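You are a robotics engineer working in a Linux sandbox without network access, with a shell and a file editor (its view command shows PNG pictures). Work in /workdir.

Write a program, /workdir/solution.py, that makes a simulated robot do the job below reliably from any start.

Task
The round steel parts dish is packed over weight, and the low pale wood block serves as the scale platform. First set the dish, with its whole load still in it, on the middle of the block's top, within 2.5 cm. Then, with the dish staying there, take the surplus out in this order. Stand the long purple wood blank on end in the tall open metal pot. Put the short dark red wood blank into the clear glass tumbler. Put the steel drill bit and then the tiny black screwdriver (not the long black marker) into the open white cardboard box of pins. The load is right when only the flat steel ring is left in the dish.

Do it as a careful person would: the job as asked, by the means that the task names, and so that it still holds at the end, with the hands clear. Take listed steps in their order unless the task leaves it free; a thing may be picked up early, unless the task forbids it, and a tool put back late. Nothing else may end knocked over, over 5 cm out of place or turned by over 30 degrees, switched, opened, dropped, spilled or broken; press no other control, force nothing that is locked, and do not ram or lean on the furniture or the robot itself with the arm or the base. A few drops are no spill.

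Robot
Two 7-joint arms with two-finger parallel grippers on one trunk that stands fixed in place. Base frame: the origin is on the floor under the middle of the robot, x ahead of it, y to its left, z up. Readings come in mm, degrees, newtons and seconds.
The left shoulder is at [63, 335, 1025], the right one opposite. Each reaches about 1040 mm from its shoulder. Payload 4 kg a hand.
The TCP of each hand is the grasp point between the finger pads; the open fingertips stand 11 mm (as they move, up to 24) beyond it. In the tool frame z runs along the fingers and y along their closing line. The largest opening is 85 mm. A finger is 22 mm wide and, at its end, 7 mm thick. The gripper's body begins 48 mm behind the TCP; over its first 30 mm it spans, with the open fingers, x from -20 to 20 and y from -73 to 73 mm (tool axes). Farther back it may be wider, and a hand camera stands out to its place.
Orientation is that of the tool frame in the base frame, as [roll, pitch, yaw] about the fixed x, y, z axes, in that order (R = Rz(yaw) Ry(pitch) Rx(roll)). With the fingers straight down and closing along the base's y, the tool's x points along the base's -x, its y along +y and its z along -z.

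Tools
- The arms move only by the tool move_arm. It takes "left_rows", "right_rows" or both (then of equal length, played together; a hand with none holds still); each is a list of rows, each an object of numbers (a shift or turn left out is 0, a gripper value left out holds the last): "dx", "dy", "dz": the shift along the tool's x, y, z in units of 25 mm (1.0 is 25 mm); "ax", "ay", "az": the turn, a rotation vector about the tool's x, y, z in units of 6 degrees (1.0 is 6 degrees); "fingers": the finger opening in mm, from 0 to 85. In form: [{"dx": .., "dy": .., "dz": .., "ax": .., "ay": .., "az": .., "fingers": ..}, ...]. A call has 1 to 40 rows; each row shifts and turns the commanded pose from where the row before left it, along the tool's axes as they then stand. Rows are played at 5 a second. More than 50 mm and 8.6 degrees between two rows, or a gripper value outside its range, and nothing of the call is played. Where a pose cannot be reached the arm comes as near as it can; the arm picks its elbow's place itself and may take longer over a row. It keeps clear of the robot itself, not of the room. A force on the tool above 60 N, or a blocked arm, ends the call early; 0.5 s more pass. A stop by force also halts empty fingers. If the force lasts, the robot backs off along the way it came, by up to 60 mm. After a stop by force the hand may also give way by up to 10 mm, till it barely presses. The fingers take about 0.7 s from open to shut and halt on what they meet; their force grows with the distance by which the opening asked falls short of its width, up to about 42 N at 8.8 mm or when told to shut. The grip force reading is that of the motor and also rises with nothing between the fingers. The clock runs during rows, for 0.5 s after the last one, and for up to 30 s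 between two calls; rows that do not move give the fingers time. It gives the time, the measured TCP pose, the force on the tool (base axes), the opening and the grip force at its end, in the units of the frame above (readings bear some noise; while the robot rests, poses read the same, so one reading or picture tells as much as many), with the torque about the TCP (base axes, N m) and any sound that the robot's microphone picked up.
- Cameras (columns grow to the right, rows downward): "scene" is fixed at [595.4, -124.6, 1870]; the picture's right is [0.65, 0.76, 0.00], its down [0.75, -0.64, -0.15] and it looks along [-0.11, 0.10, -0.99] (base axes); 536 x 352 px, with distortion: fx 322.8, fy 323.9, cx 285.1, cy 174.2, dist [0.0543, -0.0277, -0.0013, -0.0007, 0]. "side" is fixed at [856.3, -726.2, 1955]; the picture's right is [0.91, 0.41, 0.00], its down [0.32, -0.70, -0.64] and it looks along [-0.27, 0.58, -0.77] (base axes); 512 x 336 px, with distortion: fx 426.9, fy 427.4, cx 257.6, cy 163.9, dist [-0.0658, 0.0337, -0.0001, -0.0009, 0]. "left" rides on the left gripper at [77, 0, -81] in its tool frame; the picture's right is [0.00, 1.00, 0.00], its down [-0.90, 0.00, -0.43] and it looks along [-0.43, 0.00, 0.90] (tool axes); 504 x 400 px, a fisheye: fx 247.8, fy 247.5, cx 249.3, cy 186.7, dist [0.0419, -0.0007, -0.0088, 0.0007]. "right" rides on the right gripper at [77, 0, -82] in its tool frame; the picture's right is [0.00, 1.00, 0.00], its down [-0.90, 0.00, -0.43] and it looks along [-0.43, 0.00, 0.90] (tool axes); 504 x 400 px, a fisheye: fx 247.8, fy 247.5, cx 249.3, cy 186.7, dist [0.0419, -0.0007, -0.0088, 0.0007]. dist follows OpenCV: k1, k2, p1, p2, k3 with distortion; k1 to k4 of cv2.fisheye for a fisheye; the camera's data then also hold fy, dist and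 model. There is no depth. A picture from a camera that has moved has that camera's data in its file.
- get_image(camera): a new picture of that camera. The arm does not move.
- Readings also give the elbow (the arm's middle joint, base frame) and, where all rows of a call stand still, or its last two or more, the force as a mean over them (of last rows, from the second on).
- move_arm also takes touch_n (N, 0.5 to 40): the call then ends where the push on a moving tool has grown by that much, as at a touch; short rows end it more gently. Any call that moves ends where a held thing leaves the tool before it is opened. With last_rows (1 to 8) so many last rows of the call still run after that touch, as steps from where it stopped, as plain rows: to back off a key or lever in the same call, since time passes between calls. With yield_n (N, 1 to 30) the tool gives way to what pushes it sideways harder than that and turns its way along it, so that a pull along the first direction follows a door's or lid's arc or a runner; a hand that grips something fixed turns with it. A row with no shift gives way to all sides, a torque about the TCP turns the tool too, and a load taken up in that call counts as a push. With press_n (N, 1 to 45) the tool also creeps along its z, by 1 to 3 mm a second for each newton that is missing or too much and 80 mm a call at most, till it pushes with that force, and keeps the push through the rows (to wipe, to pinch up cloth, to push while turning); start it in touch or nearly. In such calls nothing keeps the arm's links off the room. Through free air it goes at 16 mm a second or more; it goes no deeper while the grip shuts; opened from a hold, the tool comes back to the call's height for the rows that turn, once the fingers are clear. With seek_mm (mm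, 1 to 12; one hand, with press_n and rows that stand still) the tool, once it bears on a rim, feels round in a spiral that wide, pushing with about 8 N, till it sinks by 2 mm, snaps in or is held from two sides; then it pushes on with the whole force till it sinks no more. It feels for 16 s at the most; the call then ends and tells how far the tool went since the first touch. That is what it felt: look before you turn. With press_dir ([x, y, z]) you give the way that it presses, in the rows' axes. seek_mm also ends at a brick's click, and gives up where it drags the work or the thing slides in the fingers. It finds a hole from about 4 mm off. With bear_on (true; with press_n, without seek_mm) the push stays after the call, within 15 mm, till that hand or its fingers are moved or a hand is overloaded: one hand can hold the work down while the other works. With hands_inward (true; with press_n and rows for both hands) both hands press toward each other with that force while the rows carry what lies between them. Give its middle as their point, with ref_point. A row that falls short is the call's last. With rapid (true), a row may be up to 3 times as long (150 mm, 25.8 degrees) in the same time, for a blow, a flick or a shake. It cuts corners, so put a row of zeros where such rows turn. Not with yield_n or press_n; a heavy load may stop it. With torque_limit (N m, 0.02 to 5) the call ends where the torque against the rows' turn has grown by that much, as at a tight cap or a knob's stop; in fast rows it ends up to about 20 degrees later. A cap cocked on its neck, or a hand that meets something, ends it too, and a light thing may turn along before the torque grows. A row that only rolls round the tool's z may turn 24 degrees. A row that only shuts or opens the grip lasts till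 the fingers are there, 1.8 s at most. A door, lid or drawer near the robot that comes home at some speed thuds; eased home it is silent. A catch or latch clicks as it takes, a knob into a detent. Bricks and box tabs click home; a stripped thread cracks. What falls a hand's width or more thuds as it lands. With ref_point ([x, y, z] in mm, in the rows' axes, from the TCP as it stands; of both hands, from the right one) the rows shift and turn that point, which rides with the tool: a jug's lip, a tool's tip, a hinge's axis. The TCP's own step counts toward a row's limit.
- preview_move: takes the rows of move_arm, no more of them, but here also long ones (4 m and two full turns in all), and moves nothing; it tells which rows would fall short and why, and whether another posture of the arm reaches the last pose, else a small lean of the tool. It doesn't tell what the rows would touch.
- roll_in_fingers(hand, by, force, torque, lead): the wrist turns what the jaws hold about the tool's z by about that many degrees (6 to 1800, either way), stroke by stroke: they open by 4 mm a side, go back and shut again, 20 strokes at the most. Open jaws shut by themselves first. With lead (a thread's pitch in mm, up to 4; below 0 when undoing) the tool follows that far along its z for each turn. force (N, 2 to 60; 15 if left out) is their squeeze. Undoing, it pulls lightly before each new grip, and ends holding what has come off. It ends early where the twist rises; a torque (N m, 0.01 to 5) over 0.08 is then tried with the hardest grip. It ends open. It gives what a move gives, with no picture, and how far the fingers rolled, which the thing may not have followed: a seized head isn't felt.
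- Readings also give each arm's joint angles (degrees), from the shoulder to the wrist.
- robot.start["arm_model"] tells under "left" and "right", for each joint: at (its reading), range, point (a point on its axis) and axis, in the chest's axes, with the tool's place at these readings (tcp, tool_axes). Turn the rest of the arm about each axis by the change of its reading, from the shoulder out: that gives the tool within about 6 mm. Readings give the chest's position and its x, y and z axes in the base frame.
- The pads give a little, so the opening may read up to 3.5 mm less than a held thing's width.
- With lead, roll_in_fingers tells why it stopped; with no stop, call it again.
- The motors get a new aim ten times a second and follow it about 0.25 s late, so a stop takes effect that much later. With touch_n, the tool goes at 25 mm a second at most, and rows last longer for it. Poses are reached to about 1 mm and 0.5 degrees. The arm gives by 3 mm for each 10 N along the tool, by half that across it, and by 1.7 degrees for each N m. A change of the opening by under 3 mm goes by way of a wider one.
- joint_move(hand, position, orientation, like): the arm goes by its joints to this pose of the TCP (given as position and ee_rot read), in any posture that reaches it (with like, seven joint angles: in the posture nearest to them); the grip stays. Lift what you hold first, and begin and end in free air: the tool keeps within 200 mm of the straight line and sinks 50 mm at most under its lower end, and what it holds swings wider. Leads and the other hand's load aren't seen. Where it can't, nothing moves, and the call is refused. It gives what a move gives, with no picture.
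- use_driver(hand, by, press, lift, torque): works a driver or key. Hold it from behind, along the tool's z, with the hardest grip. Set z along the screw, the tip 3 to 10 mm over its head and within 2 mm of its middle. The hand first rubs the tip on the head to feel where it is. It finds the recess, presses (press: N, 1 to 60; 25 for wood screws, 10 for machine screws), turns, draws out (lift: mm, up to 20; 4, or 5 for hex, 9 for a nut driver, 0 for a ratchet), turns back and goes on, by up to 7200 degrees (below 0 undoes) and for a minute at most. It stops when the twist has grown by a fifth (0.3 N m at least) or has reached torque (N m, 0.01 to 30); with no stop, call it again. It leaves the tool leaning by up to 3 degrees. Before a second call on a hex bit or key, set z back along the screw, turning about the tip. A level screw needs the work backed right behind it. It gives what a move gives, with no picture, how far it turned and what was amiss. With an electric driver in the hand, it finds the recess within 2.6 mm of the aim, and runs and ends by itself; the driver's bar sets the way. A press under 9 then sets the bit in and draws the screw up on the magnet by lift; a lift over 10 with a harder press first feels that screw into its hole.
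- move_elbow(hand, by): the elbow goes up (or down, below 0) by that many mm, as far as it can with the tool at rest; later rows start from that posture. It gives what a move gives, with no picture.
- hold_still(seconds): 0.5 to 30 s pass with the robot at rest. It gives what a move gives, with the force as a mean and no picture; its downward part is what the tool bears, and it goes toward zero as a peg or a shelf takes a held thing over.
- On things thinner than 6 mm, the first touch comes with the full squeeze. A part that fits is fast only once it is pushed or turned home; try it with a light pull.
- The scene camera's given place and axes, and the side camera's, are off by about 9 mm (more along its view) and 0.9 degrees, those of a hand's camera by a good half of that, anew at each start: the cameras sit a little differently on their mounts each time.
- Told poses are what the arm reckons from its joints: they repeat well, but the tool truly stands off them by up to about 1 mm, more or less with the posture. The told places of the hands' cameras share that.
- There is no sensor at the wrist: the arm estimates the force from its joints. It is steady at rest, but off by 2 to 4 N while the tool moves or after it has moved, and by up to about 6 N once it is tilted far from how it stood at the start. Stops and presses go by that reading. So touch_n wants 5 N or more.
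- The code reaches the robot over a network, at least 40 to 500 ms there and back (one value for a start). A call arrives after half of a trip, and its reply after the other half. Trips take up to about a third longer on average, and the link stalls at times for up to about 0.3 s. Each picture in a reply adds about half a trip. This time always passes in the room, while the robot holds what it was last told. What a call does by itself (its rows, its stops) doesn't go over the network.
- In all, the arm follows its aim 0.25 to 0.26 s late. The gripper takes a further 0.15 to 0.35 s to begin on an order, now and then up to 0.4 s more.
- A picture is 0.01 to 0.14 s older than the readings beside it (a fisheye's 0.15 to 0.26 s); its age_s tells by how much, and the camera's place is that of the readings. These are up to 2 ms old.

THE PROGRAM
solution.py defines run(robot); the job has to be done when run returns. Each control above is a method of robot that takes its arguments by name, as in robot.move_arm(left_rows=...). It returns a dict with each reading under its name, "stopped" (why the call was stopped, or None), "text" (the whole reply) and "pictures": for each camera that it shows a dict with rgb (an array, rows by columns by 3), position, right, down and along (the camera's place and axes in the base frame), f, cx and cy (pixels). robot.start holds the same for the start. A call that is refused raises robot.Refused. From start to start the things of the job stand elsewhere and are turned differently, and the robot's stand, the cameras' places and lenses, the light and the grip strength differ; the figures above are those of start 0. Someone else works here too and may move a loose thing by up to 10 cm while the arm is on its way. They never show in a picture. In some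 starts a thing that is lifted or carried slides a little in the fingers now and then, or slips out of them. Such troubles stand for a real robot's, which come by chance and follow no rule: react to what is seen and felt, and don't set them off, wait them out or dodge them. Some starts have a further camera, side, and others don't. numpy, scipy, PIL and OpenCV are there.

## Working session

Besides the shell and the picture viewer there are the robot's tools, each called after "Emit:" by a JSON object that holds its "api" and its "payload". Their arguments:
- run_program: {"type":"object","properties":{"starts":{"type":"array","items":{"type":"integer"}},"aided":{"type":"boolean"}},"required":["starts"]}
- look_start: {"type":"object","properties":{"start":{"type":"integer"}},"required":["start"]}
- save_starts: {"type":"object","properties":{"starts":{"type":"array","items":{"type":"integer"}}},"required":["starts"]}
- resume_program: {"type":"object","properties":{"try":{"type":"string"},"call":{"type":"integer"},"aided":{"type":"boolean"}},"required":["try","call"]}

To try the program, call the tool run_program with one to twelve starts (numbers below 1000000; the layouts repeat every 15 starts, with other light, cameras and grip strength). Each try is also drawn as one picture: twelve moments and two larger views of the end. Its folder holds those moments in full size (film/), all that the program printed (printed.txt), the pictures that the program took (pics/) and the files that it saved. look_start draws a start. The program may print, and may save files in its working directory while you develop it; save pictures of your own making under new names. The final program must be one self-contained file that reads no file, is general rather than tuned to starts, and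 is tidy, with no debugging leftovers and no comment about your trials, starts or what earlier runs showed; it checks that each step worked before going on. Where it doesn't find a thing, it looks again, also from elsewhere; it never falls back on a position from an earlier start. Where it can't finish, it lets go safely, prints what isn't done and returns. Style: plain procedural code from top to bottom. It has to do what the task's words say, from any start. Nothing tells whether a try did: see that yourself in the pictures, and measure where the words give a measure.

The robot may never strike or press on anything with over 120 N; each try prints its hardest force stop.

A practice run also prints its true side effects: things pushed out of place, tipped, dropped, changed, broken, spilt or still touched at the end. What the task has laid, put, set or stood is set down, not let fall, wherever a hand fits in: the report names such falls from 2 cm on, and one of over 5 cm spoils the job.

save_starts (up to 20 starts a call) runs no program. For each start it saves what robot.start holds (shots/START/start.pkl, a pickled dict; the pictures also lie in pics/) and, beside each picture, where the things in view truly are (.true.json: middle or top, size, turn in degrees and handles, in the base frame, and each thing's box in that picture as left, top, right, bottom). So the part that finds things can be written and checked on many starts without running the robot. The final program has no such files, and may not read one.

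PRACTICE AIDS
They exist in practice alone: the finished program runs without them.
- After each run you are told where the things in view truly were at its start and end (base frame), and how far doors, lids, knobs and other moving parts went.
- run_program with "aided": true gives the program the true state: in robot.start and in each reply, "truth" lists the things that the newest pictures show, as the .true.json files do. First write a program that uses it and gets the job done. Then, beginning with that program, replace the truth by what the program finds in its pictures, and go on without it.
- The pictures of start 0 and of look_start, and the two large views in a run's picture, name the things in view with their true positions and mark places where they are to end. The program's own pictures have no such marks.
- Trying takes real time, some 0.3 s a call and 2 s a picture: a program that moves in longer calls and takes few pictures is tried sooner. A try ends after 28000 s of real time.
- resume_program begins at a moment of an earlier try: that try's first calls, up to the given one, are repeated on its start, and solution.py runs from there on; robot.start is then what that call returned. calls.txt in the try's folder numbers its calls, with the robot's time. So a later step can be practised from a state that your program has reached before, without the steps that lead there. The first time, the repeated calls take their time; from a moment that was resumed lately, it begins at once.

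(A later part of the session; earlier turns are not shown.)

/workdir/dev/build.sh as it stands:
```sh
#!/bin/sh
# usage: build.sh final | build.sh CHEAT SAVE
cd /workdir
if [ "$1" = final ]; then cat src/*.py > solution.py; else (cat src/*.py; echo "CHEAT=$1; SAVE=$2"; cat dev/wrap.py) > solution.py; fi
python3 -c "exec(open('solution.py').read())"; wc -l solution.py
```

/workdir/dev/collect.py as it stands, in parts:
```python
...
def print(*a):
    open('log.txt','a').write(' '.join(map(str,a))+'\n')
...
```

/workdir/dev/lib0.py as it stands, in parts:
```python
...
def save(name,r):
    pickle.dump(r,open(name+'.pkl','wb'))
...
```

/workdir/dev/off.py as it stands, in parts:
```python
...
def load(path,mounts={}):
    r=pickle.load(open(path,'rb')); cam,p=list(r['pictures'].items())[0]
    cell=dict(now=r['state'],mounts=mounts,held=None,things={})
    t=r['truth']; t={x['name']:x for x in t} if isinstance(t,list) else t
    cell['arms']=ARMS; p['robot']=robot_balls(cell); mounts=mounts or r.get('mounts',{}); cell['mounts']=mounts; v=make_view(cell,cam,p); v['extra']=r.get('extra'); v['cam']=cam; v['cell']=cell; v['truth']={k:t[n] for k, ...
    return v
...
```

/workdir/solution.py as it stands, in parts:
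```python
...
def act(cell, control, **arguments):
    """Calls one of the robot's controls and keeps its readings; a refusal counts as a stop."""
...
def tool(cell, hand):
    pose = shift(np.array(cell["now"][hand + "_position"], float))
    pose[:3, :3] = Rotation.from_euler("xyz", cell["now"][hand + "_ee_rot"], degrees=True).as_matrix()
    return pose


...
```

View /tmp/a.png

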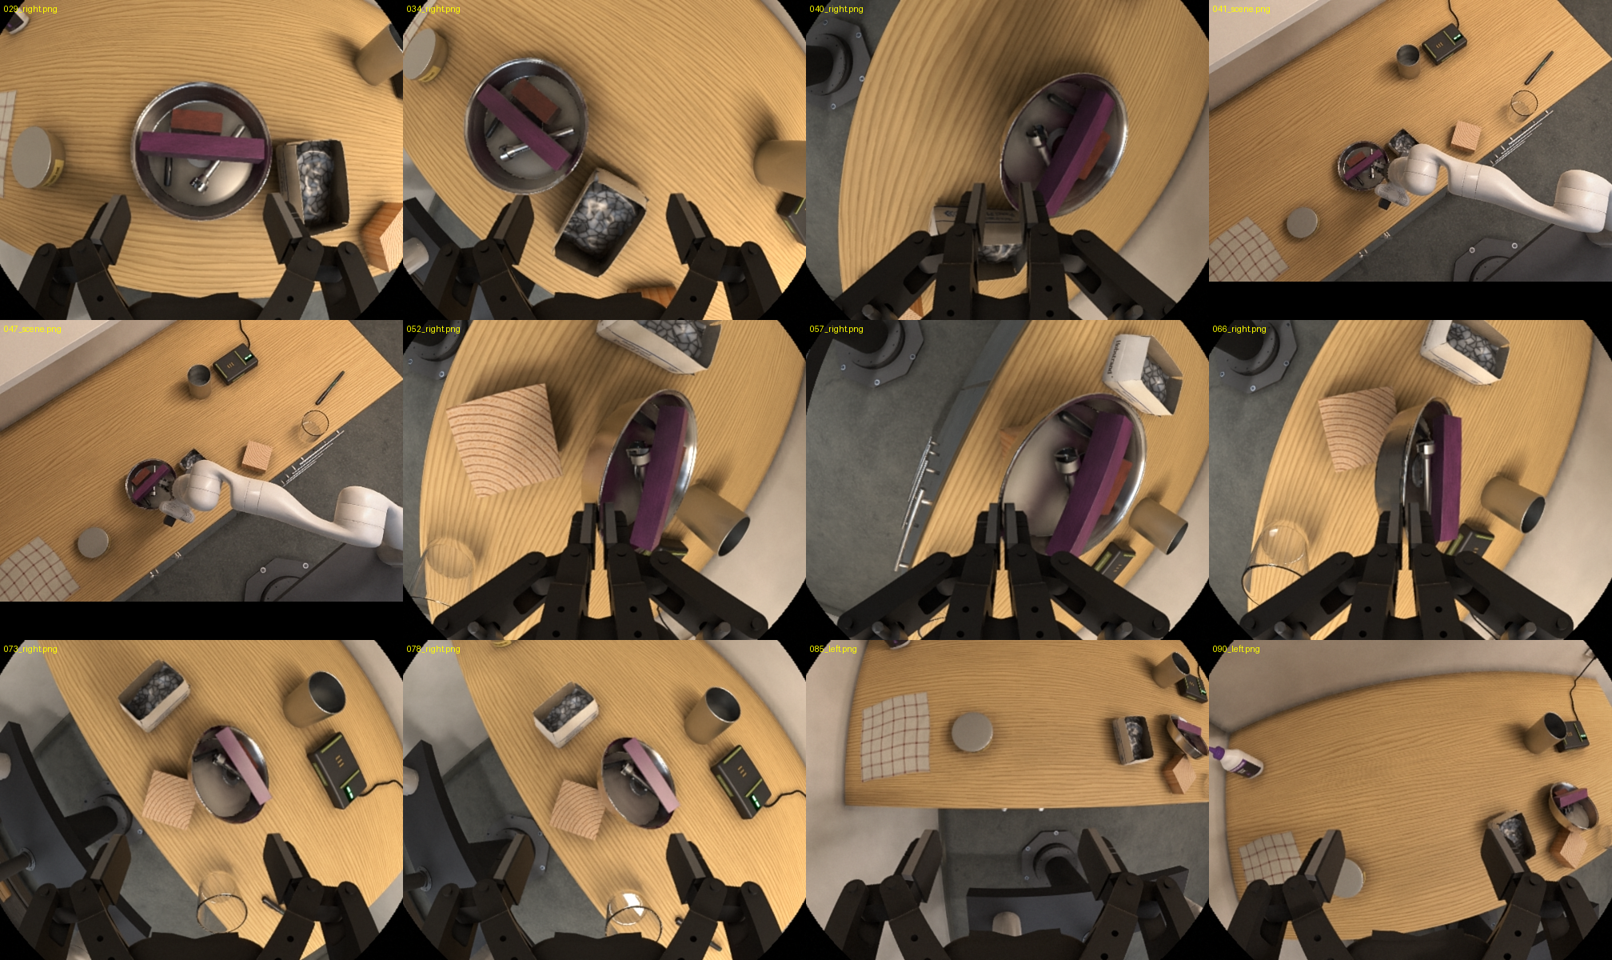

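```bash
cd /workdir; dev/build.sh 0 1
```

```text
1365 solution.py
```

Emit:
{"api": "run_program", "payload": {"starts": [111,115,110,113], "aided": true}}

```text
start 111: the program ran to its end; ended at 311 s after 200 calls; force stops 0; side effects: none; picture: runs/022_start111/film.png
truly, at the start (base frame, mm): steel parts dish middle [662.0, 170.0, 921.0], turned -90.0 degrees; low wood block middle [551.0, -130.0, 922.0], turned 126.0 degrees; purple wood blank middle [662.0, 169.0, 936.0], turned -90.0 degrees; tin pot middle [845.0, -130.0, 950.0], turned 117.0 degrees; red hardwood blank middle [692.0, 177.0, 924.0], turned -91.0 degrees; tumbler middle [518.0, -318.0, 946.0], turned -161.0 degrees; 20 mm Forstner bit middle [656.0, 148.0, 922.0], turned -109.0 degrees; box of panel pins middle [629.0, 33.0, 926.0], turned 10.0 degrees; mini screwdriver middle [662.0, 207.0, 918.0], turned -87.0 degrees
truly, at the end (base frame, mm): steel parts dish middle [549.0, -130.0, 966.0], turned -87.0 degrees; low wood block middle [551.0, -130.0, 922.0], turned 126.0 degrees; purple wood blank middle [845.0, -132.0, 967.0], turned 166.0 degrees; tin pot middle [845.0, -130.0, 950.0], turned 117.0 degrees; red hardwood blank middle [518.0, -317.0, 922.0], turned -2.0 degrees; tumbler middle [518.0, -318.0, 946.0], turned -161.0 degrees; 20 mm Forstner bit middle [632.0, 36.0, 911.0], turned -67.0 degrees; box of panel pins middle [629.0, 33.0, 926.0], turned 10.0 degrees; mini screwdriver middle [626.0, 35.0, 922.0], turned -79.0 degrees; black marker middle [596.0, -483.0, 906.0], turned -167.0 degrees; black marker cap middle [582.0, -424.0, 907.0], turned -167.0 degrees; wax tin lid middle [632.0, 400.0, 931.0], turned -90.0 degrees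; wax tin middle [632.0, 400.0, 916.0], turned -90.0 degrees; cotton rag middle [645.0, 608.0, 901.0], its own corners [[532.0, 697.0, 901.0], [554.0, 501.0, 901.0], [751.0, 522.0, 901.0], [730.0, 718.0, 901.0]], 100% lying open
truly, parts that move: right finish cupboard door turns from 0 (shut) to 108 (open) degrees: 0 at the start, 0 to 0 on the way, 0 at the end; top tool unit drawer slides from 0 (shut) to 475 (open) mm: 0 at the start, 0 to 0 on the way, 0 at the end
Done: only the ring is left in the dish on the block.

start 115: the program ran to its end; ended at 354 s after 200 calls; force stops 0; side effects: none; picture: runs/022_start115/film.png
truly, at the start (base frame, mm): steel parts dish middle [662.0, 170.0, 921.0], turned -90.0 degrees; low wood block middle [681.0, -183.0, 922.0], turned -96.0 degrees; purple wood blank middle [662.0, 169.0, 936.0], turned -90.0 degrees; tin pot middle [778.0, -89.0, 950.0], turned 93.0 degrees; red hardwood blank middle [692.0, 177.0, 924.0], turned -91.0 degrees; tumbler middle [702.0, -363.0, 946.0], turned 147.0 degrees; 20 mm Forstner bit middle [656.0, 148.0, 922.0], turned -109.0 degrees; box of panel pins middle [547.0, 7.0, 926.0], turned 155.0 degrees; mini screwdriver middle [662.0, 207.0, 918.0], turned -87.0 degrees; cotton rag middle [645.0, 608.0, 901.0], its own corners [[532.0, 697.0, 901.0], [554.0, 501.0, 901.0], [751.0, 522.0, 901.0], [730.0, 718.0, 901.0]], 100% lying open
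truly, at the end (base frame, mm): steel parts dish middle [682.0, -184.0, 966.0], turned -86.0 degrees; low wood block middle [681.0, -183.0, 922.0], turned -96.0 degrees; purple wood blank middle [782.0, -88.0, 967.0], turned 32.0 degrees; tin pot middle [778.0, -89.0, 950.0], turned 93.0 degrees; red hardwood blank middle [707.0, -362.0, 939.0], turned 0.0 degrees; tumbler middle [702.0, -363.0, 946.0], turned 147.0 degrees; 20 mm Forstner bit middle [543.0, 0.0, 911.0], turned -110.0 degrees; box of panel pins middle [547.0, 7.0, 926.0], turned 155.0 degrees; mini screwdriver middle [556.0, 34.0, 908.0], turned -115.0 degrees; black marker middle [596.0, -483.0, 906.0], turned -167.0 degrees; black marker cap middle [582.0, -424.0, 907.0], turned -167.0 degrees; wax tin lid middle [632.0, 400.0, 931.0], turned -90.0 degrees; wax tin middle [632.0, 400.0, 916.0], turned -90.0 degrees; cotton rag middle [645.0, 608.0, 901.0], its own corners [[532.0, 697.0, 901.0], [554.0, 501.0, 901.0], [751.0, 522.0, 901.0], [730.0, 718.0, 901.0]], 100% lying open
truly, parts that move: right finish cupboard door turns from 0 (shut) to 108 (open) degrees: 0 at the start, 0 to 0 on the way, 0 at the end; top tool unit drawer slides from 0 (shut) to 475 (open) mm: 0 at the start, 0 to 0 on the way, 0 at the end
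Done: only the ring is left in the dish on the block.

start 110: the program ran to its end; ended at 270 s after 200 calls; force stops 0; side effects: none; picture: runs/022_start110/film.png
truly, at the start (base frame, mm): steel parts dish middle [612.0, 120.0, 921.0], turned -90.0 degrees; low wood block middle [491.0, -180.0, 922.0], turned 89.0 degrees; purple wood blank middle [612.0, 119.0, 936.0], turned -90.0 degrees; tin pot middle [896.0, 82.0, 950.0], turned -166.0 degrees; red hardwood blank middle [642.0, 127.0, 924.0], turned -91.0 degrees; tumbler middle [677.0, -228.0, 946.0], turned 2.0 degrees; 20 mm Forstner bit middle [606.0, 98.0, 922.0], turned -109.0 degrees; box of panel pins middle [549.0, -59.0, 926.0], turned 67.0 degrees; mini screwdriver middle [612.0, 157.0, 918.0], turned -87.0 degrees; opener plate middle [612.0, 120.0, 915.0], turned -91.0 degrees; wax tin lid middle [582.0, 350.0, 931.0], turned -90.0 degrees; wax tin middle [582.0, 350.0, 916.0], turned -90.0 degrees
truly, at the end (base frame, mm): steel parts dish middle [492.0, -182.0, 966.0], turned -91.0 degrees; low wood block middle [491.0, -180.0, 922.0], turned 89.0 degrees; purple wood blank middle [894.0, 83.0, 967.0], turned 155.0 degrees; tin pot middle [896.0, 82.0, 950.0], turned -166.0 degrees; red hardwood blank middle [677.0, -227.0, 922.0], turned 5.0 degrees; tumbler middle [677.0, -228.0, 946.0], turned 2.0 degrees; 20 mm Forstner bit middle [547.0, -55.0, 911.0], turned -9.0 degrees; box of panel pins middle [549.0, -59.0, 926.0], turned 67.0 degrees; mini screwdriver middle [547.0, -61.0, 922.0], turned -18.0 degrees; black marker cap middle [532.0, -474.0, 907.0], turned -167.0 degrees; black marker middle [546.0, -532.0, 906.0], turned -167.0 degrees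; wax tin lid middle [582.0, 350.0, 931.0], turned -90.0 degrees; cotton rag middle [595.0, 558.0, 901.0], its own corners [[482.0, 647.0, 901.0], [504.0, 451.0, 901.0], [701.0, 472.0, 901.0], [680.0, 668.0, 901.0]], 100% lying open; wax tin middle [582.0, 350.0, 916.0], turned -90.0 degrees; opener plate middle [492.0, -182.0, 960.0], turned -92.0 degrees
truly, parts that move: right finish cupboard door turns from 0 (shut) to 108 (open) degrees: 0 at the start, 0 to 0 on the way, 0 at the end; top tool unit drawer slides from 0 (shut) to 475 (open) mm: 0 at the start, 0 to 0 on the way, 0 at the end
Done: only the ring is left in the dish on the block.

start 113: the program ran to its end; ended at 309 s after 204 calls; force stops 0; side effects: none; picture: runs/022_start113/film.png
truly, at the start (base frame, mm): steel parts dish middle [662.0, 170.0, 921.0], turned -90.0 degrees; low wood block middle [566.0, -111.0, 922.0], turned -107.0 degrees; purple wood blank middle [662.0, 169.0, 936.0], turned -90.0 degrees; tin pot middle [908.0, 221.0, 950.0], turned -105.0 degrees; red hardwood blank middle [692.0, 177.0, 924.0], turned -91.0 degrees; tumbler middle [699.0, -124.0, 946.0], turned 21.0 degrees; 20 mm Forstner bit middle [656.0, 148.0, 922.0], turned -109.0 degrees; box of panel pins middle [570.0, 25.0, 926.0], turned 167.0 degrees; mini screwdriver middle [662.0, 207.0, 918.0], turned -87.0 degrees; opener plate middle [662.0, 170.0, 915.0], turned -91.0 degrees
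truly, at the end (base frame, mm): steel parts dish middle [566.0, -108.0, 966.0], turned -86.0 degrees; low wood block middle [566.0, -111.0, 922.0], turned -107.0 degrees; purple wood blank middle [911.0, 222.0, 967.0], turned -150.0 degrees; tin pot middle [908.0, 221.0, 950.0], turned -105.0 degrees; red hardwood blank middle [700.0, -123.0, 922.0], turned 31.0 degrees; tumbler middle [699.0, -124.0, 946.0], turned 22.0 degrees; 20 mm Forstner bit middle [576.0, 23.0, 911.0], turned -91.0 degrees; box of panel pins middle [570.0, 25.0, 926.0], turned 167.0 degrees; mini screwdriver middle [562.0, -2.0, 908.0], turned -103.0 degrees; black marker middle [596.0, -483.0, 906.0], turned -167.0 degrees; black marker cap middle [582.0, -424.0, 907.0], turned -167.0 degrees; wax tin lid middle [632.0, 400.0, 931.0], turned -90.0 degrees; wax tin middle [632.0, 400.0, 916.0], turned -90.0 degrees; cotton rag middle [645.0, 608.0, 901.0], its own corners [[532.0, 697.0, 901.0], [554.0, 501.0, 901.0], [751.0, 522.0, 901.0], [730.0, 718.0, 901.0]], 100% lying open
truly, parts that move: right finish cupboard door turns from 0 (shut) to 108 (open) degrees: 0 at the start, 0 to 0 on the way, 0 at the end; top tool unit drawer slides from 0 (shut) to 475 (open) mm: 0 at the start, 0 to 0 on the way, 0 at the end
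Done: only the ring is left in the dish on the block.
```

```bash
cd /workdir; ls runs/022_start111/pics | grep png | sed -n 10,20p | tr '\n' ' '; python3 - <<'E'
from PIL import Image, ImageDraw
import json,glob,os
A=['runs/021_start111/pics/%s.png'%n for n in ('047_scene','052_right','057_right','066_right')]
B=[f for f in sorted(glob.glob('runs/022_start111/pics/*.png')) if '000_' not in f][9:13]
W=Image.new('RGB',(504*4,400*2))
for i,f in enumerate(A+B):
    im=Image.open(f).convert('RGB'); j=json.load(open(f[:-3]+'json'))
    ImageDraw.Draw(im).text((5,5),f[5:8]+' '+os.path.basename(f),fill=(255,255,0)); W.paste(im.crop((0,0,504,400)),((i%4)*504,(i//4)*400)); print(f[-13:],j['position'],j['along'])
W.save('/tmp/a.png')
E
grep 'dish' runs/022_start111/log.txt | grep -v find_outline | head -14 | cut -c1-200
```

```text
029_right.png 034_right.png 040_right.png 041_scene.png 047_scene.png 052_right.png 057_right.png 067_right.png 072_right.png 076_right.png 081_right.png 047_scene.png [362.8, 139.2, 2060.6] [0.2074, -0.1514, -0.9665]
052_right.png [549.4, -90.9, 1093.7] [0.4857, -0.2158, -0.847]
057_right.png [431.7, -122.9, 1088.0] [0.4359, -0.194, -0.8789]
066_right.png [509.5, -132.7, 1142.9] [0.4868, -0.1072, -0.8669]
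047_scene.png [362.8, 139.2, 2060.6] [0.2074, -0.1514, -0.9665]
052_right.png [549.9, -90.0, 1092.8] [0.4777, -0.2216, -0.8502]
057_right.png [426.2, -121.5, 1087.1] [0.475, -0.1978, -0.8574]
067_right.png [550.2, -131.1, 1183.7] [-0.0346, -0.0537, -0.998]
  54.8 c32 refit v8 dish at [662. 168. 921.] yaw 0 pitch 0 err [ 0.1 -2.   0. ] fit 0.51 by [ 0.2 -2.   0. ] [0. 0. 0.]
  60.4 c36 MOVED red hardwood blank [692.0, 177.0, 924.0] -91.0 -> [690.0, 180.0, 925.0] -89.0 0 during move_arm ['pick:dish', 'set_fingers:right'] tcp [600.  131.9 941.2]
  60.4 c36 MOVED mini screwdriver [662.0, 207.0, 918.0] -87.0 -> [659.0, 208.0, 918.0] -85.0 91 during move_arm ['pick:dish', 'set_fingers:right'] tcp [600.  131.9 941.2]
  62.6 c37 INHAND dish [ 5.2 59.7 44.3] tilt 1 w 3.6 ['do_step:dish', 'pick:dish']
  62.6 c38 pick dish right cost 18.1 w22 tilt 20>20 yaw 0.0
  69.6 c42 refit v11 dish at [ 674. -103.  994.] yaw -0 pitch 0 err [ 1.9 -1.3 -1. ] fit 0.38 by [-0.6  2.4 -2.6] [-1.4 -0.3 -0.5]
  74.9 c46 refit v12 dish at [ 550. -133.  988.] yaw -0 pitch -0 err [ 1.7 -1.7 -0.2] fit 0.38 by [ 0.1 -0.4  0.5] [ 0.3 -0.   0.1]
  88.0 c54 has_arrived dish True true [ 549. -130.  966.] tilt 0 goal [ 551. -130.  922.]
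  88.0 c54 do_step dish True =========
 104.3 c66 refit v16 dish at [ 548. -131.  966.] yaw 0 pitch 0 err [-1.2 -1.2  0. ] fit 0.56 by [-0.4 -0.9  0. ] [0. 0. 0.]
 164.5 c100 refit v24 dish at [ 549. -131.  966.] yaw 0 pitch 0 err [ 0.2 -0.9  0. ] fit 0.43 by [ 1.2 -0.2  0. ] [0. 0. 0.]
 216.1 c134 refit v32 dish at [ 549. -130.  966.] yaw 0 pitch 0 err [-0.   0.1  0. ] fit 0.50 by [ 0.4 -0.   0. ] [0. 0. 0.]
 263.5 c168 refit v40 dish at [ 549. -130.  966.] yaw 0 pitch 0 err [0.1 0.2 0. ] fit 0.46 by [0.6 0.1 0. ] [0. 0. 0.]
```

View /tmp/a.png

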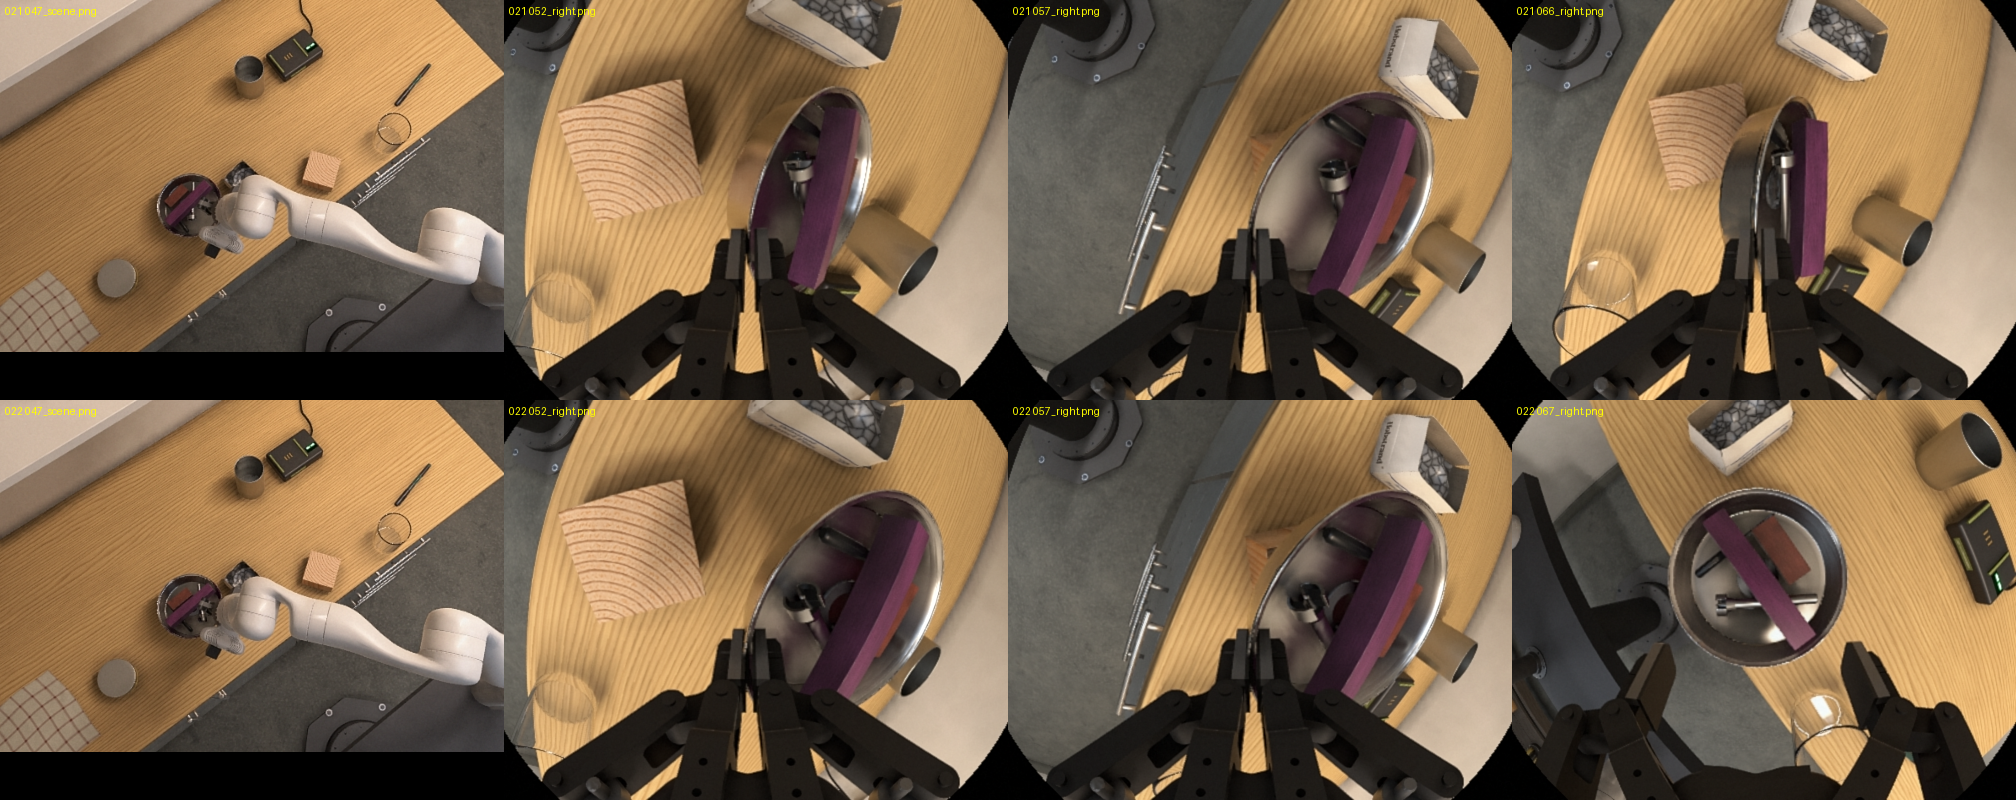

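```bash
cd /workdir; cat > dev/probe.py <<'E'
def run(robot):
    np.set_printoptions(precision=1,suppress=True,linewidth=200)
    cell={"robot":robot,"now":dict(robot.start)}
    r=act(cell,'get_image',camera='right'); T=tool(cell,'right')
    import pickle; pickle.dump(dict(pictures=r['pictures'],truth=r['truth'],state={a:b for a,b in cell['now'].items() if a not in('pictures','truth','text')}),open('v01.pkl','wb'))
    for t in r['truth']:
        if t['name'] in('steel parts dish','low wood block'): print(t['name'],t['centre'],t.get('yaw'),t.get('tilt'),'in hand',(np.linalg.inv(T)@np.r_[t['centre'],1])[:3])
    print({k:v for k,v in cell['now'].items() if k.startswith('right') and 'joint' not in k})
E
cat src/*.py dev/probe.py > solution.py; for r in 009 010 011 012 013; do echo $r $(cat runs/${r}_*/log.txt | grep -c 'left the'); done; grep -h 'INHAND dish' runs/0{09,10,11,12,13,15}_*/log.txt | awk '{print}' | cut -c1-110 | grep -v "pick:dish'\]" | head -20
```

```text
009 0
010 2
011 0
012 0
013 0
  70.5 c28 INHAND dish [ 3.4 59.8 48.9] tilt 1 w 2.8 ['inspect:right:block', 'travel:right']
  93.9 c35 INHAND dish [ -4.  -60.6  41.2] tilt 0 w 24.0 ['put:dish', 'set_fingers:right']
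  66.8 c40 INHAND dish [  3.8  35.9 116.3] tilt 0 w 29.9 ['do_step:dish', 'set_fingers:right']
  67.9 c41 INHAND dish [ 17.5  46.2 123.6] tilt 0 w 29.9 ['do_step:dish']
  60.3 c40 INHAND dish [ -6.   45.8 119.8] tilt 38 w 30.0 ['do_step:dish', 'set_fingers:right']
  61.5 c41 INHAND dish [  8.   53.  127.3] tilt 38 w 30.0 ['do_step:dish']
  62.9 c40 INHAND dish [  1.7  21.7 140.2] tilt 0 w 30.0 ['do_step:dish', 'set_fingers:right']
  64.0 c41 INHAND dish [ 18.3  23.1 141.8] tilt 0 w 30.0 ['do_step:dish']
 101.0 c66 INHAND dish [ -4.4 -47.1  85.8] tilt 0 w 0.0 ['inspect:block', 'travel:right']
 136.4 c94 INHAND dish [ -2.7 -60.3  48.7] tilt 1 w 3.3 ['hover', 'travel:right']
  66.3 c40 INHAND dish [ -0.7 -29.  109.1] tilt 0 w 30.0 ['do_step:dish', 'set_fingers:right']
  67.5 c41 INHAND dish [-14.9 -34.9 114.8] tilt 0 w 30.0 ['do_step:dish']
  65.0 c40 INHAND dish [ -2.  -24.2 123.8] tilt 0 w 29.9 ['do_step:dish', 'set_fingers:right']
  66.2 c41 INHAND dish [-12.7 -36.8 130.7] tilt 0 w 29.9 ['do_step:dish']
 125.3 c74 INHAND dish [ -0.1 -60.3  54.5] tilt 7 w 5.2 ['put', 'lower']
  64.7 c40 INHAND dish [ -1.8 -20.1 132. ] tilt 0 w 30.1 ['do_step:dish', 'set_fingers:right']
  65.9 c41 INHAND dish [ -9.8 -35.  140.1] tilt 0 w 30.1 ['do_step:dish']
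```

Emit:
{"api": "resume_program", "payload": {"try": "021_start111", "call": 38, "aided": true}}

```text
start 111: the program ran to its end; ended at 70 s after 1 calls; force stops 0; side effects: dish is still touched; picture: runs/023_start111/film.png
truly, at the start (base frame, mm): steel parts dish middle [662.0, 170.0, 921.0], turned -90.0 degrees; low wood block middle [551.0, -130.0, 922.0], turned 126.0 degrees; purple wood blank middle [662.0, 169.0, 936.0], turned -90.0 degrees; tin pot middle [845.0, -130.0, 950.0], turned 117.0 degrees; red hardwood blank middle [692.0, 177.0, 924.0], turned -91.0 degrees; tumbler middle [518.0, -318.0, 946.0], turned -161.0 degrees; 20 mm Forstner bit middle [656.0, 148.0, 922.0], turned -109.0 degrees; box of panel pins middle [629.0, 33.0, 926.0], turned 10.0 degrees; mini screwdriver middle [662.0, 207.0, 918.0], turned -87.0 degrees
truly, at the end (base frame, mm): steel parts dish middle [662.0, 173.0, 950.0], turned -86.0 degrees; low wood block middle [551.0, -130.0, 922.0], turned 126.0 degrees; purple wood blank middle [667.0, 173.0, 966.0], turned -81.0 degrees; tin pot middle [845.0, -130.0, 950.0], turned 117.0 degrees; red hardwood blank middle [702.0, 186.0, 951.0], turned -80.0 degrees; tumbler middle [518.0, -318.0, 946.0], turned -161.0 degrees; 20 mm Forstner bit middle [672.0, 163.0, 950.0], turned 48.0 degrees; box of panel pins middle [629.0, 33.0, 926.0], turned 10.0 degrees; mini screwdriver middle [662.0, 215.0, 946.0], turned -73.0 degrees; opener plate middle [672.0, 182.0, 943.0], turned -81.0 degrees; wax tin lid middle [632.0, 400.0, 931.0], turned -90.0 degrees; wax tin middle [632.0, 400.0, 916.0], turned -90.0 degrees; cotton rag middle [645.0, 608.0, 901.0], its own corners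 [[532.0, 697.0, 901.0], [554.0, 501.0, 901.0], [751.0, 522.0, 901.0], [730.0, 718.0, 901.0]], 100% lying open
truly, parts that move: right finish cupboard door turns from 0 (shut) to 108 (open) degrees: 0 at the start, 0 to 0 on the way, 0 at the end
steel parts dish [662.0, 173.0, 950.0] -86.0 3 in hand [ 3.7 58.8 56.9]
low wood block [551.0, -130.0, 922.0] 126.0 0 in hand [-201.9 -185.3    1.5]
{'right_position': [599.7, 132.4, 984.3], 'right_ee_rot': [160.7, 0.1, 120.3], 'right_force': [2.0, 0.5, 0.9], 'right_ft_torque': [-0.39, 0.6, -0.12], 'right_gripper_width': 2.8, 'right_grasp_force': 35.4, 'right_elbow': [273.2, -120.1, 1320.9]}
```

Emit:
{"api": "resume_program", "payload": {"try": "021_start111", "call": 42, "aided": true}}

```text
start 111: the program ran to its end; ended at 78 s after 1 calls; force stops 0; side effects: dish is still touched; picture: runs/024_start111/film.png
truly, at the start (base frame, mm): steel parts dish middle [662.0, 170.0, 921.0], turned -90.0 degrees; low wood block middle [551.0, -130.0, 922.0], turned 126.0 degrees; purple wood blank middle [662.0, 169.0, 936.0], turned -90.0 degrees; tin pot middle [845.0, -130.0, 950.0], turned 117.0 degrees; red hardwood blank middle [692.0, 177.0, 924.0], turned -91.0 degrees; tumbler middle [518.0, -318.0, 946.0], turned -161.0 degrees; 20 mm Forstner bit middle [656.0, 148.0, 922.0], turned -109.0 degrees; box of panel pins middle [629.0, 33.0, 926.0], turned 10.0 degrees; mini screwdriver middle [662.0, 207.0, 918.0], turned -87.0 degrees
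truly, at the end (base frame, mm): steel parts dish middle [676.0, -102.0, 984.0], turned -86.0 degrees; low wood block middle [551.0, -130.0, 922.0], turned 126.0 degrees; purple wood blank middle [681.0, -102.0, 1001.0], turned -81.0 degrees; tin pot middle [845.0, -130.0, 950.0], turned 117.0 degrees; red hardwood blank middle [716.0, -89.0, 987.0], turned -80.0 degrees; tumbler middle [518.0, -318.0, 946.0], turned -161.0 degrees; 20 mm Forstner bit middle [686.0, -112.0, 985.0], turned 48.0 degrees; box of panel pins middle [629.0, 33.0, 926.0], turned 10.0 degrees; mini screwdriver middle [676.0, -60.0, 981.0], turned -76.0 degrees; opener plate middle [686.0, -92.0, 978.0], turned -82.0 degrees; battery charger middle [842.0, -270.0, 920.0], turned -90.0 degrees; black marker cap middle [582.0, -424.0, 907.0], turned -167.0 degrees; top tool unit drawer middle [709.0, -360.0, 779.0], slid to 0.0 (shut 0.0, open 475.0); wax tin lid middle [632.0, 400.0, 931.0], turned -90.0 degrees; wax tin middle [632.0, 400.0, 916.0], turned -90.0 degrees; black marker middle [596.0, -483.0, 906.0], turned -167.0 degrees
truly, parts that move: top tool unit drawer slides from 0 (shut) to 475 (open) mm: 0 at the start, 0 to 0 on the way, 0 at the end
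steel parts dish [676.0, -102.0, 984.0] -86.0 1 in hand [ 3.4 58.7 57.7]
low wood block [551.0, -130.0, 922.0] 126.0 0 in hand [ 41.6 -77.6  72.5]
{'right_position': [612.5, -142.7, 1017.2], 'right_ee_rot': [159.3, -0.1, 120.0], 'right_force': [0.4, 1.3, -0.9], 'right_ft_torque': [-0.53, 0.57, -0.04], 'right_gripper_width': 3.2, 'right_grasp_force': 35.4, 'right_elbow': [230.1, -275.9, 1406.0]}
```

Emit:
{"api": "resume_program", "payload": {"try": "021_start111", "call": 48, "aided": true}}

```text
start 111: the program ran to its end; ended at 86 s after 1 calls; force stops 0; side effects: dish is still touched; picture: runs/025_start111/film.png
truly, at the start (base frame, mm): steel parts dish middle [662.0, 170.0, 921.0], turned -90.0 degrees; low wood block middle [551.0, -130.0, 922.0], turned 126.0 degrees; purple wood blank middle [662.0, 169.0, 936.0], turned -90.0 degrees; tin pot middle [845.0, -130.0, 950.0], turned 117.0 degrees; red hardwood blank middle [692.0, 177.0, 924.0], turned -91.0 degrees; tumbler middle [518.0, -318.0, 946.0], turned -161.0 degrees; 20 mm Forstner bit middle [656.0, 148.0, 922.0], turned -109.0 degrees; box of panel pins middle [629.0, 33.0, 926.0], turned 10.0 degrees; mini screwdriver middle [662.0, 207.0, 918.0], turned -87.0 degrees
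truly, at the end (base frame, mm): steel parts dish middle [552.0, -128.0, 970.0], turned -84.0 degrees; low wood block middle [551.0, -130.0, 922.0], turned 126.0 degrees; purple wood blank middle [557.0, -130.0, 987.0], turned -80.0 degrees; tin pot middle [845.0, -130.0, 950.0], turned 117.0 degrees; red hardwood blank middle [591.0, -115.0, 975.0], turned -79.0 degrees; tumbler middle [518.0, -318.0, 946.0], turned -161.0 degrees; 20 mm Forstner bit middle [561.0, -138.0, 970.0], turned 44.0 degrees; box of panel pins middle [629.0, 33.0, 926.0], turned 10.0 degrees; mini screwdriver middle [550.0, -86.0, 971.0], turned -86.0 degrees; opener plate middle [562.0, -118.0, 965.0], turned -80.0 degrees; black marker cap middle [582.0, -424.0, 907.0], turned -167.0 degrees; wax tin lid middle [632.0, 400.0, 931.0], turned -90.0 degrees; black marker middle [596.0, -483.0, 906.0], turned -167.0 degrees; wax tin middle [632.0, 400.0, 916.0], turned -90.0 degrees; top tool unit drawer middle [709.0, -360.0, 779.0], slid to 0.0 (shut 0.0, open 475.0); battery charger middle [842.0, -270.0, 920.0], turned -90.0 degrees
truly, parts that move: top tool unit drawer slides from 0 (shut) to 475 (open) mm: 0 at the start, 0 to 0 on the way, 0 at the end
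steel parts dish [552.0, -128.0, 970.0] -84.0 5 in hand [ 3.3 59.9 56.4]
low wood block [551.0, -130.0, 922.0] 126.0 0 in hand [-2.1 38.7 99.2]
{'right_position': [489.0, -173.9, 996.6], 'right_ee_rot': [155.9, -5.1, 121.9], 'right_force': [1.7, -0.1, 0.1], 'right_ft_torque': [-0.39, 0.41, 0.01], 'right_gripper_width': 2.8, 'right_grasp_force': 35.3, 'right_elbow': [131.2, -320.1, 1438.9]}
```

```bash
cd /workdir; cat > dev/mont.py <<'E'
from PIL import Image, ImageDraw
import sys,glob,os
fs=[]
for a in sys.argv[1:]:
    r,sel=a.split(':'); F=[f for f in sorted(glob.glob(f'/workdir/runs/{r}/pics/*.png')) if '000_' not in f and 'scene' not in f]
    for s in sel.split(','):
        lo,_,hi=s.partition('-'); fs+=F[int(lo):int(hi or lo)+1]
W=Image.new('RGB',(400*5,318*((len(fs)+4)//5)))
for i,f in enumerate(fs):
    im=Image.open(f).convert('RGB').resize((400,318)); ImageDraw.Draw(im).text((5,5),f.split('/')[-3][9:]+' '+os.path.basename(f)[:-4],fill=(255,255,0)); W.paste(im,((i%5)*400,(i//5)*318))
W.save('/tmp/a.png')
E
python3 dev/mont.py 021_start110:7-9,30-36 021_start115:7-9,12-15,17-19
```

```text
(no output)
```

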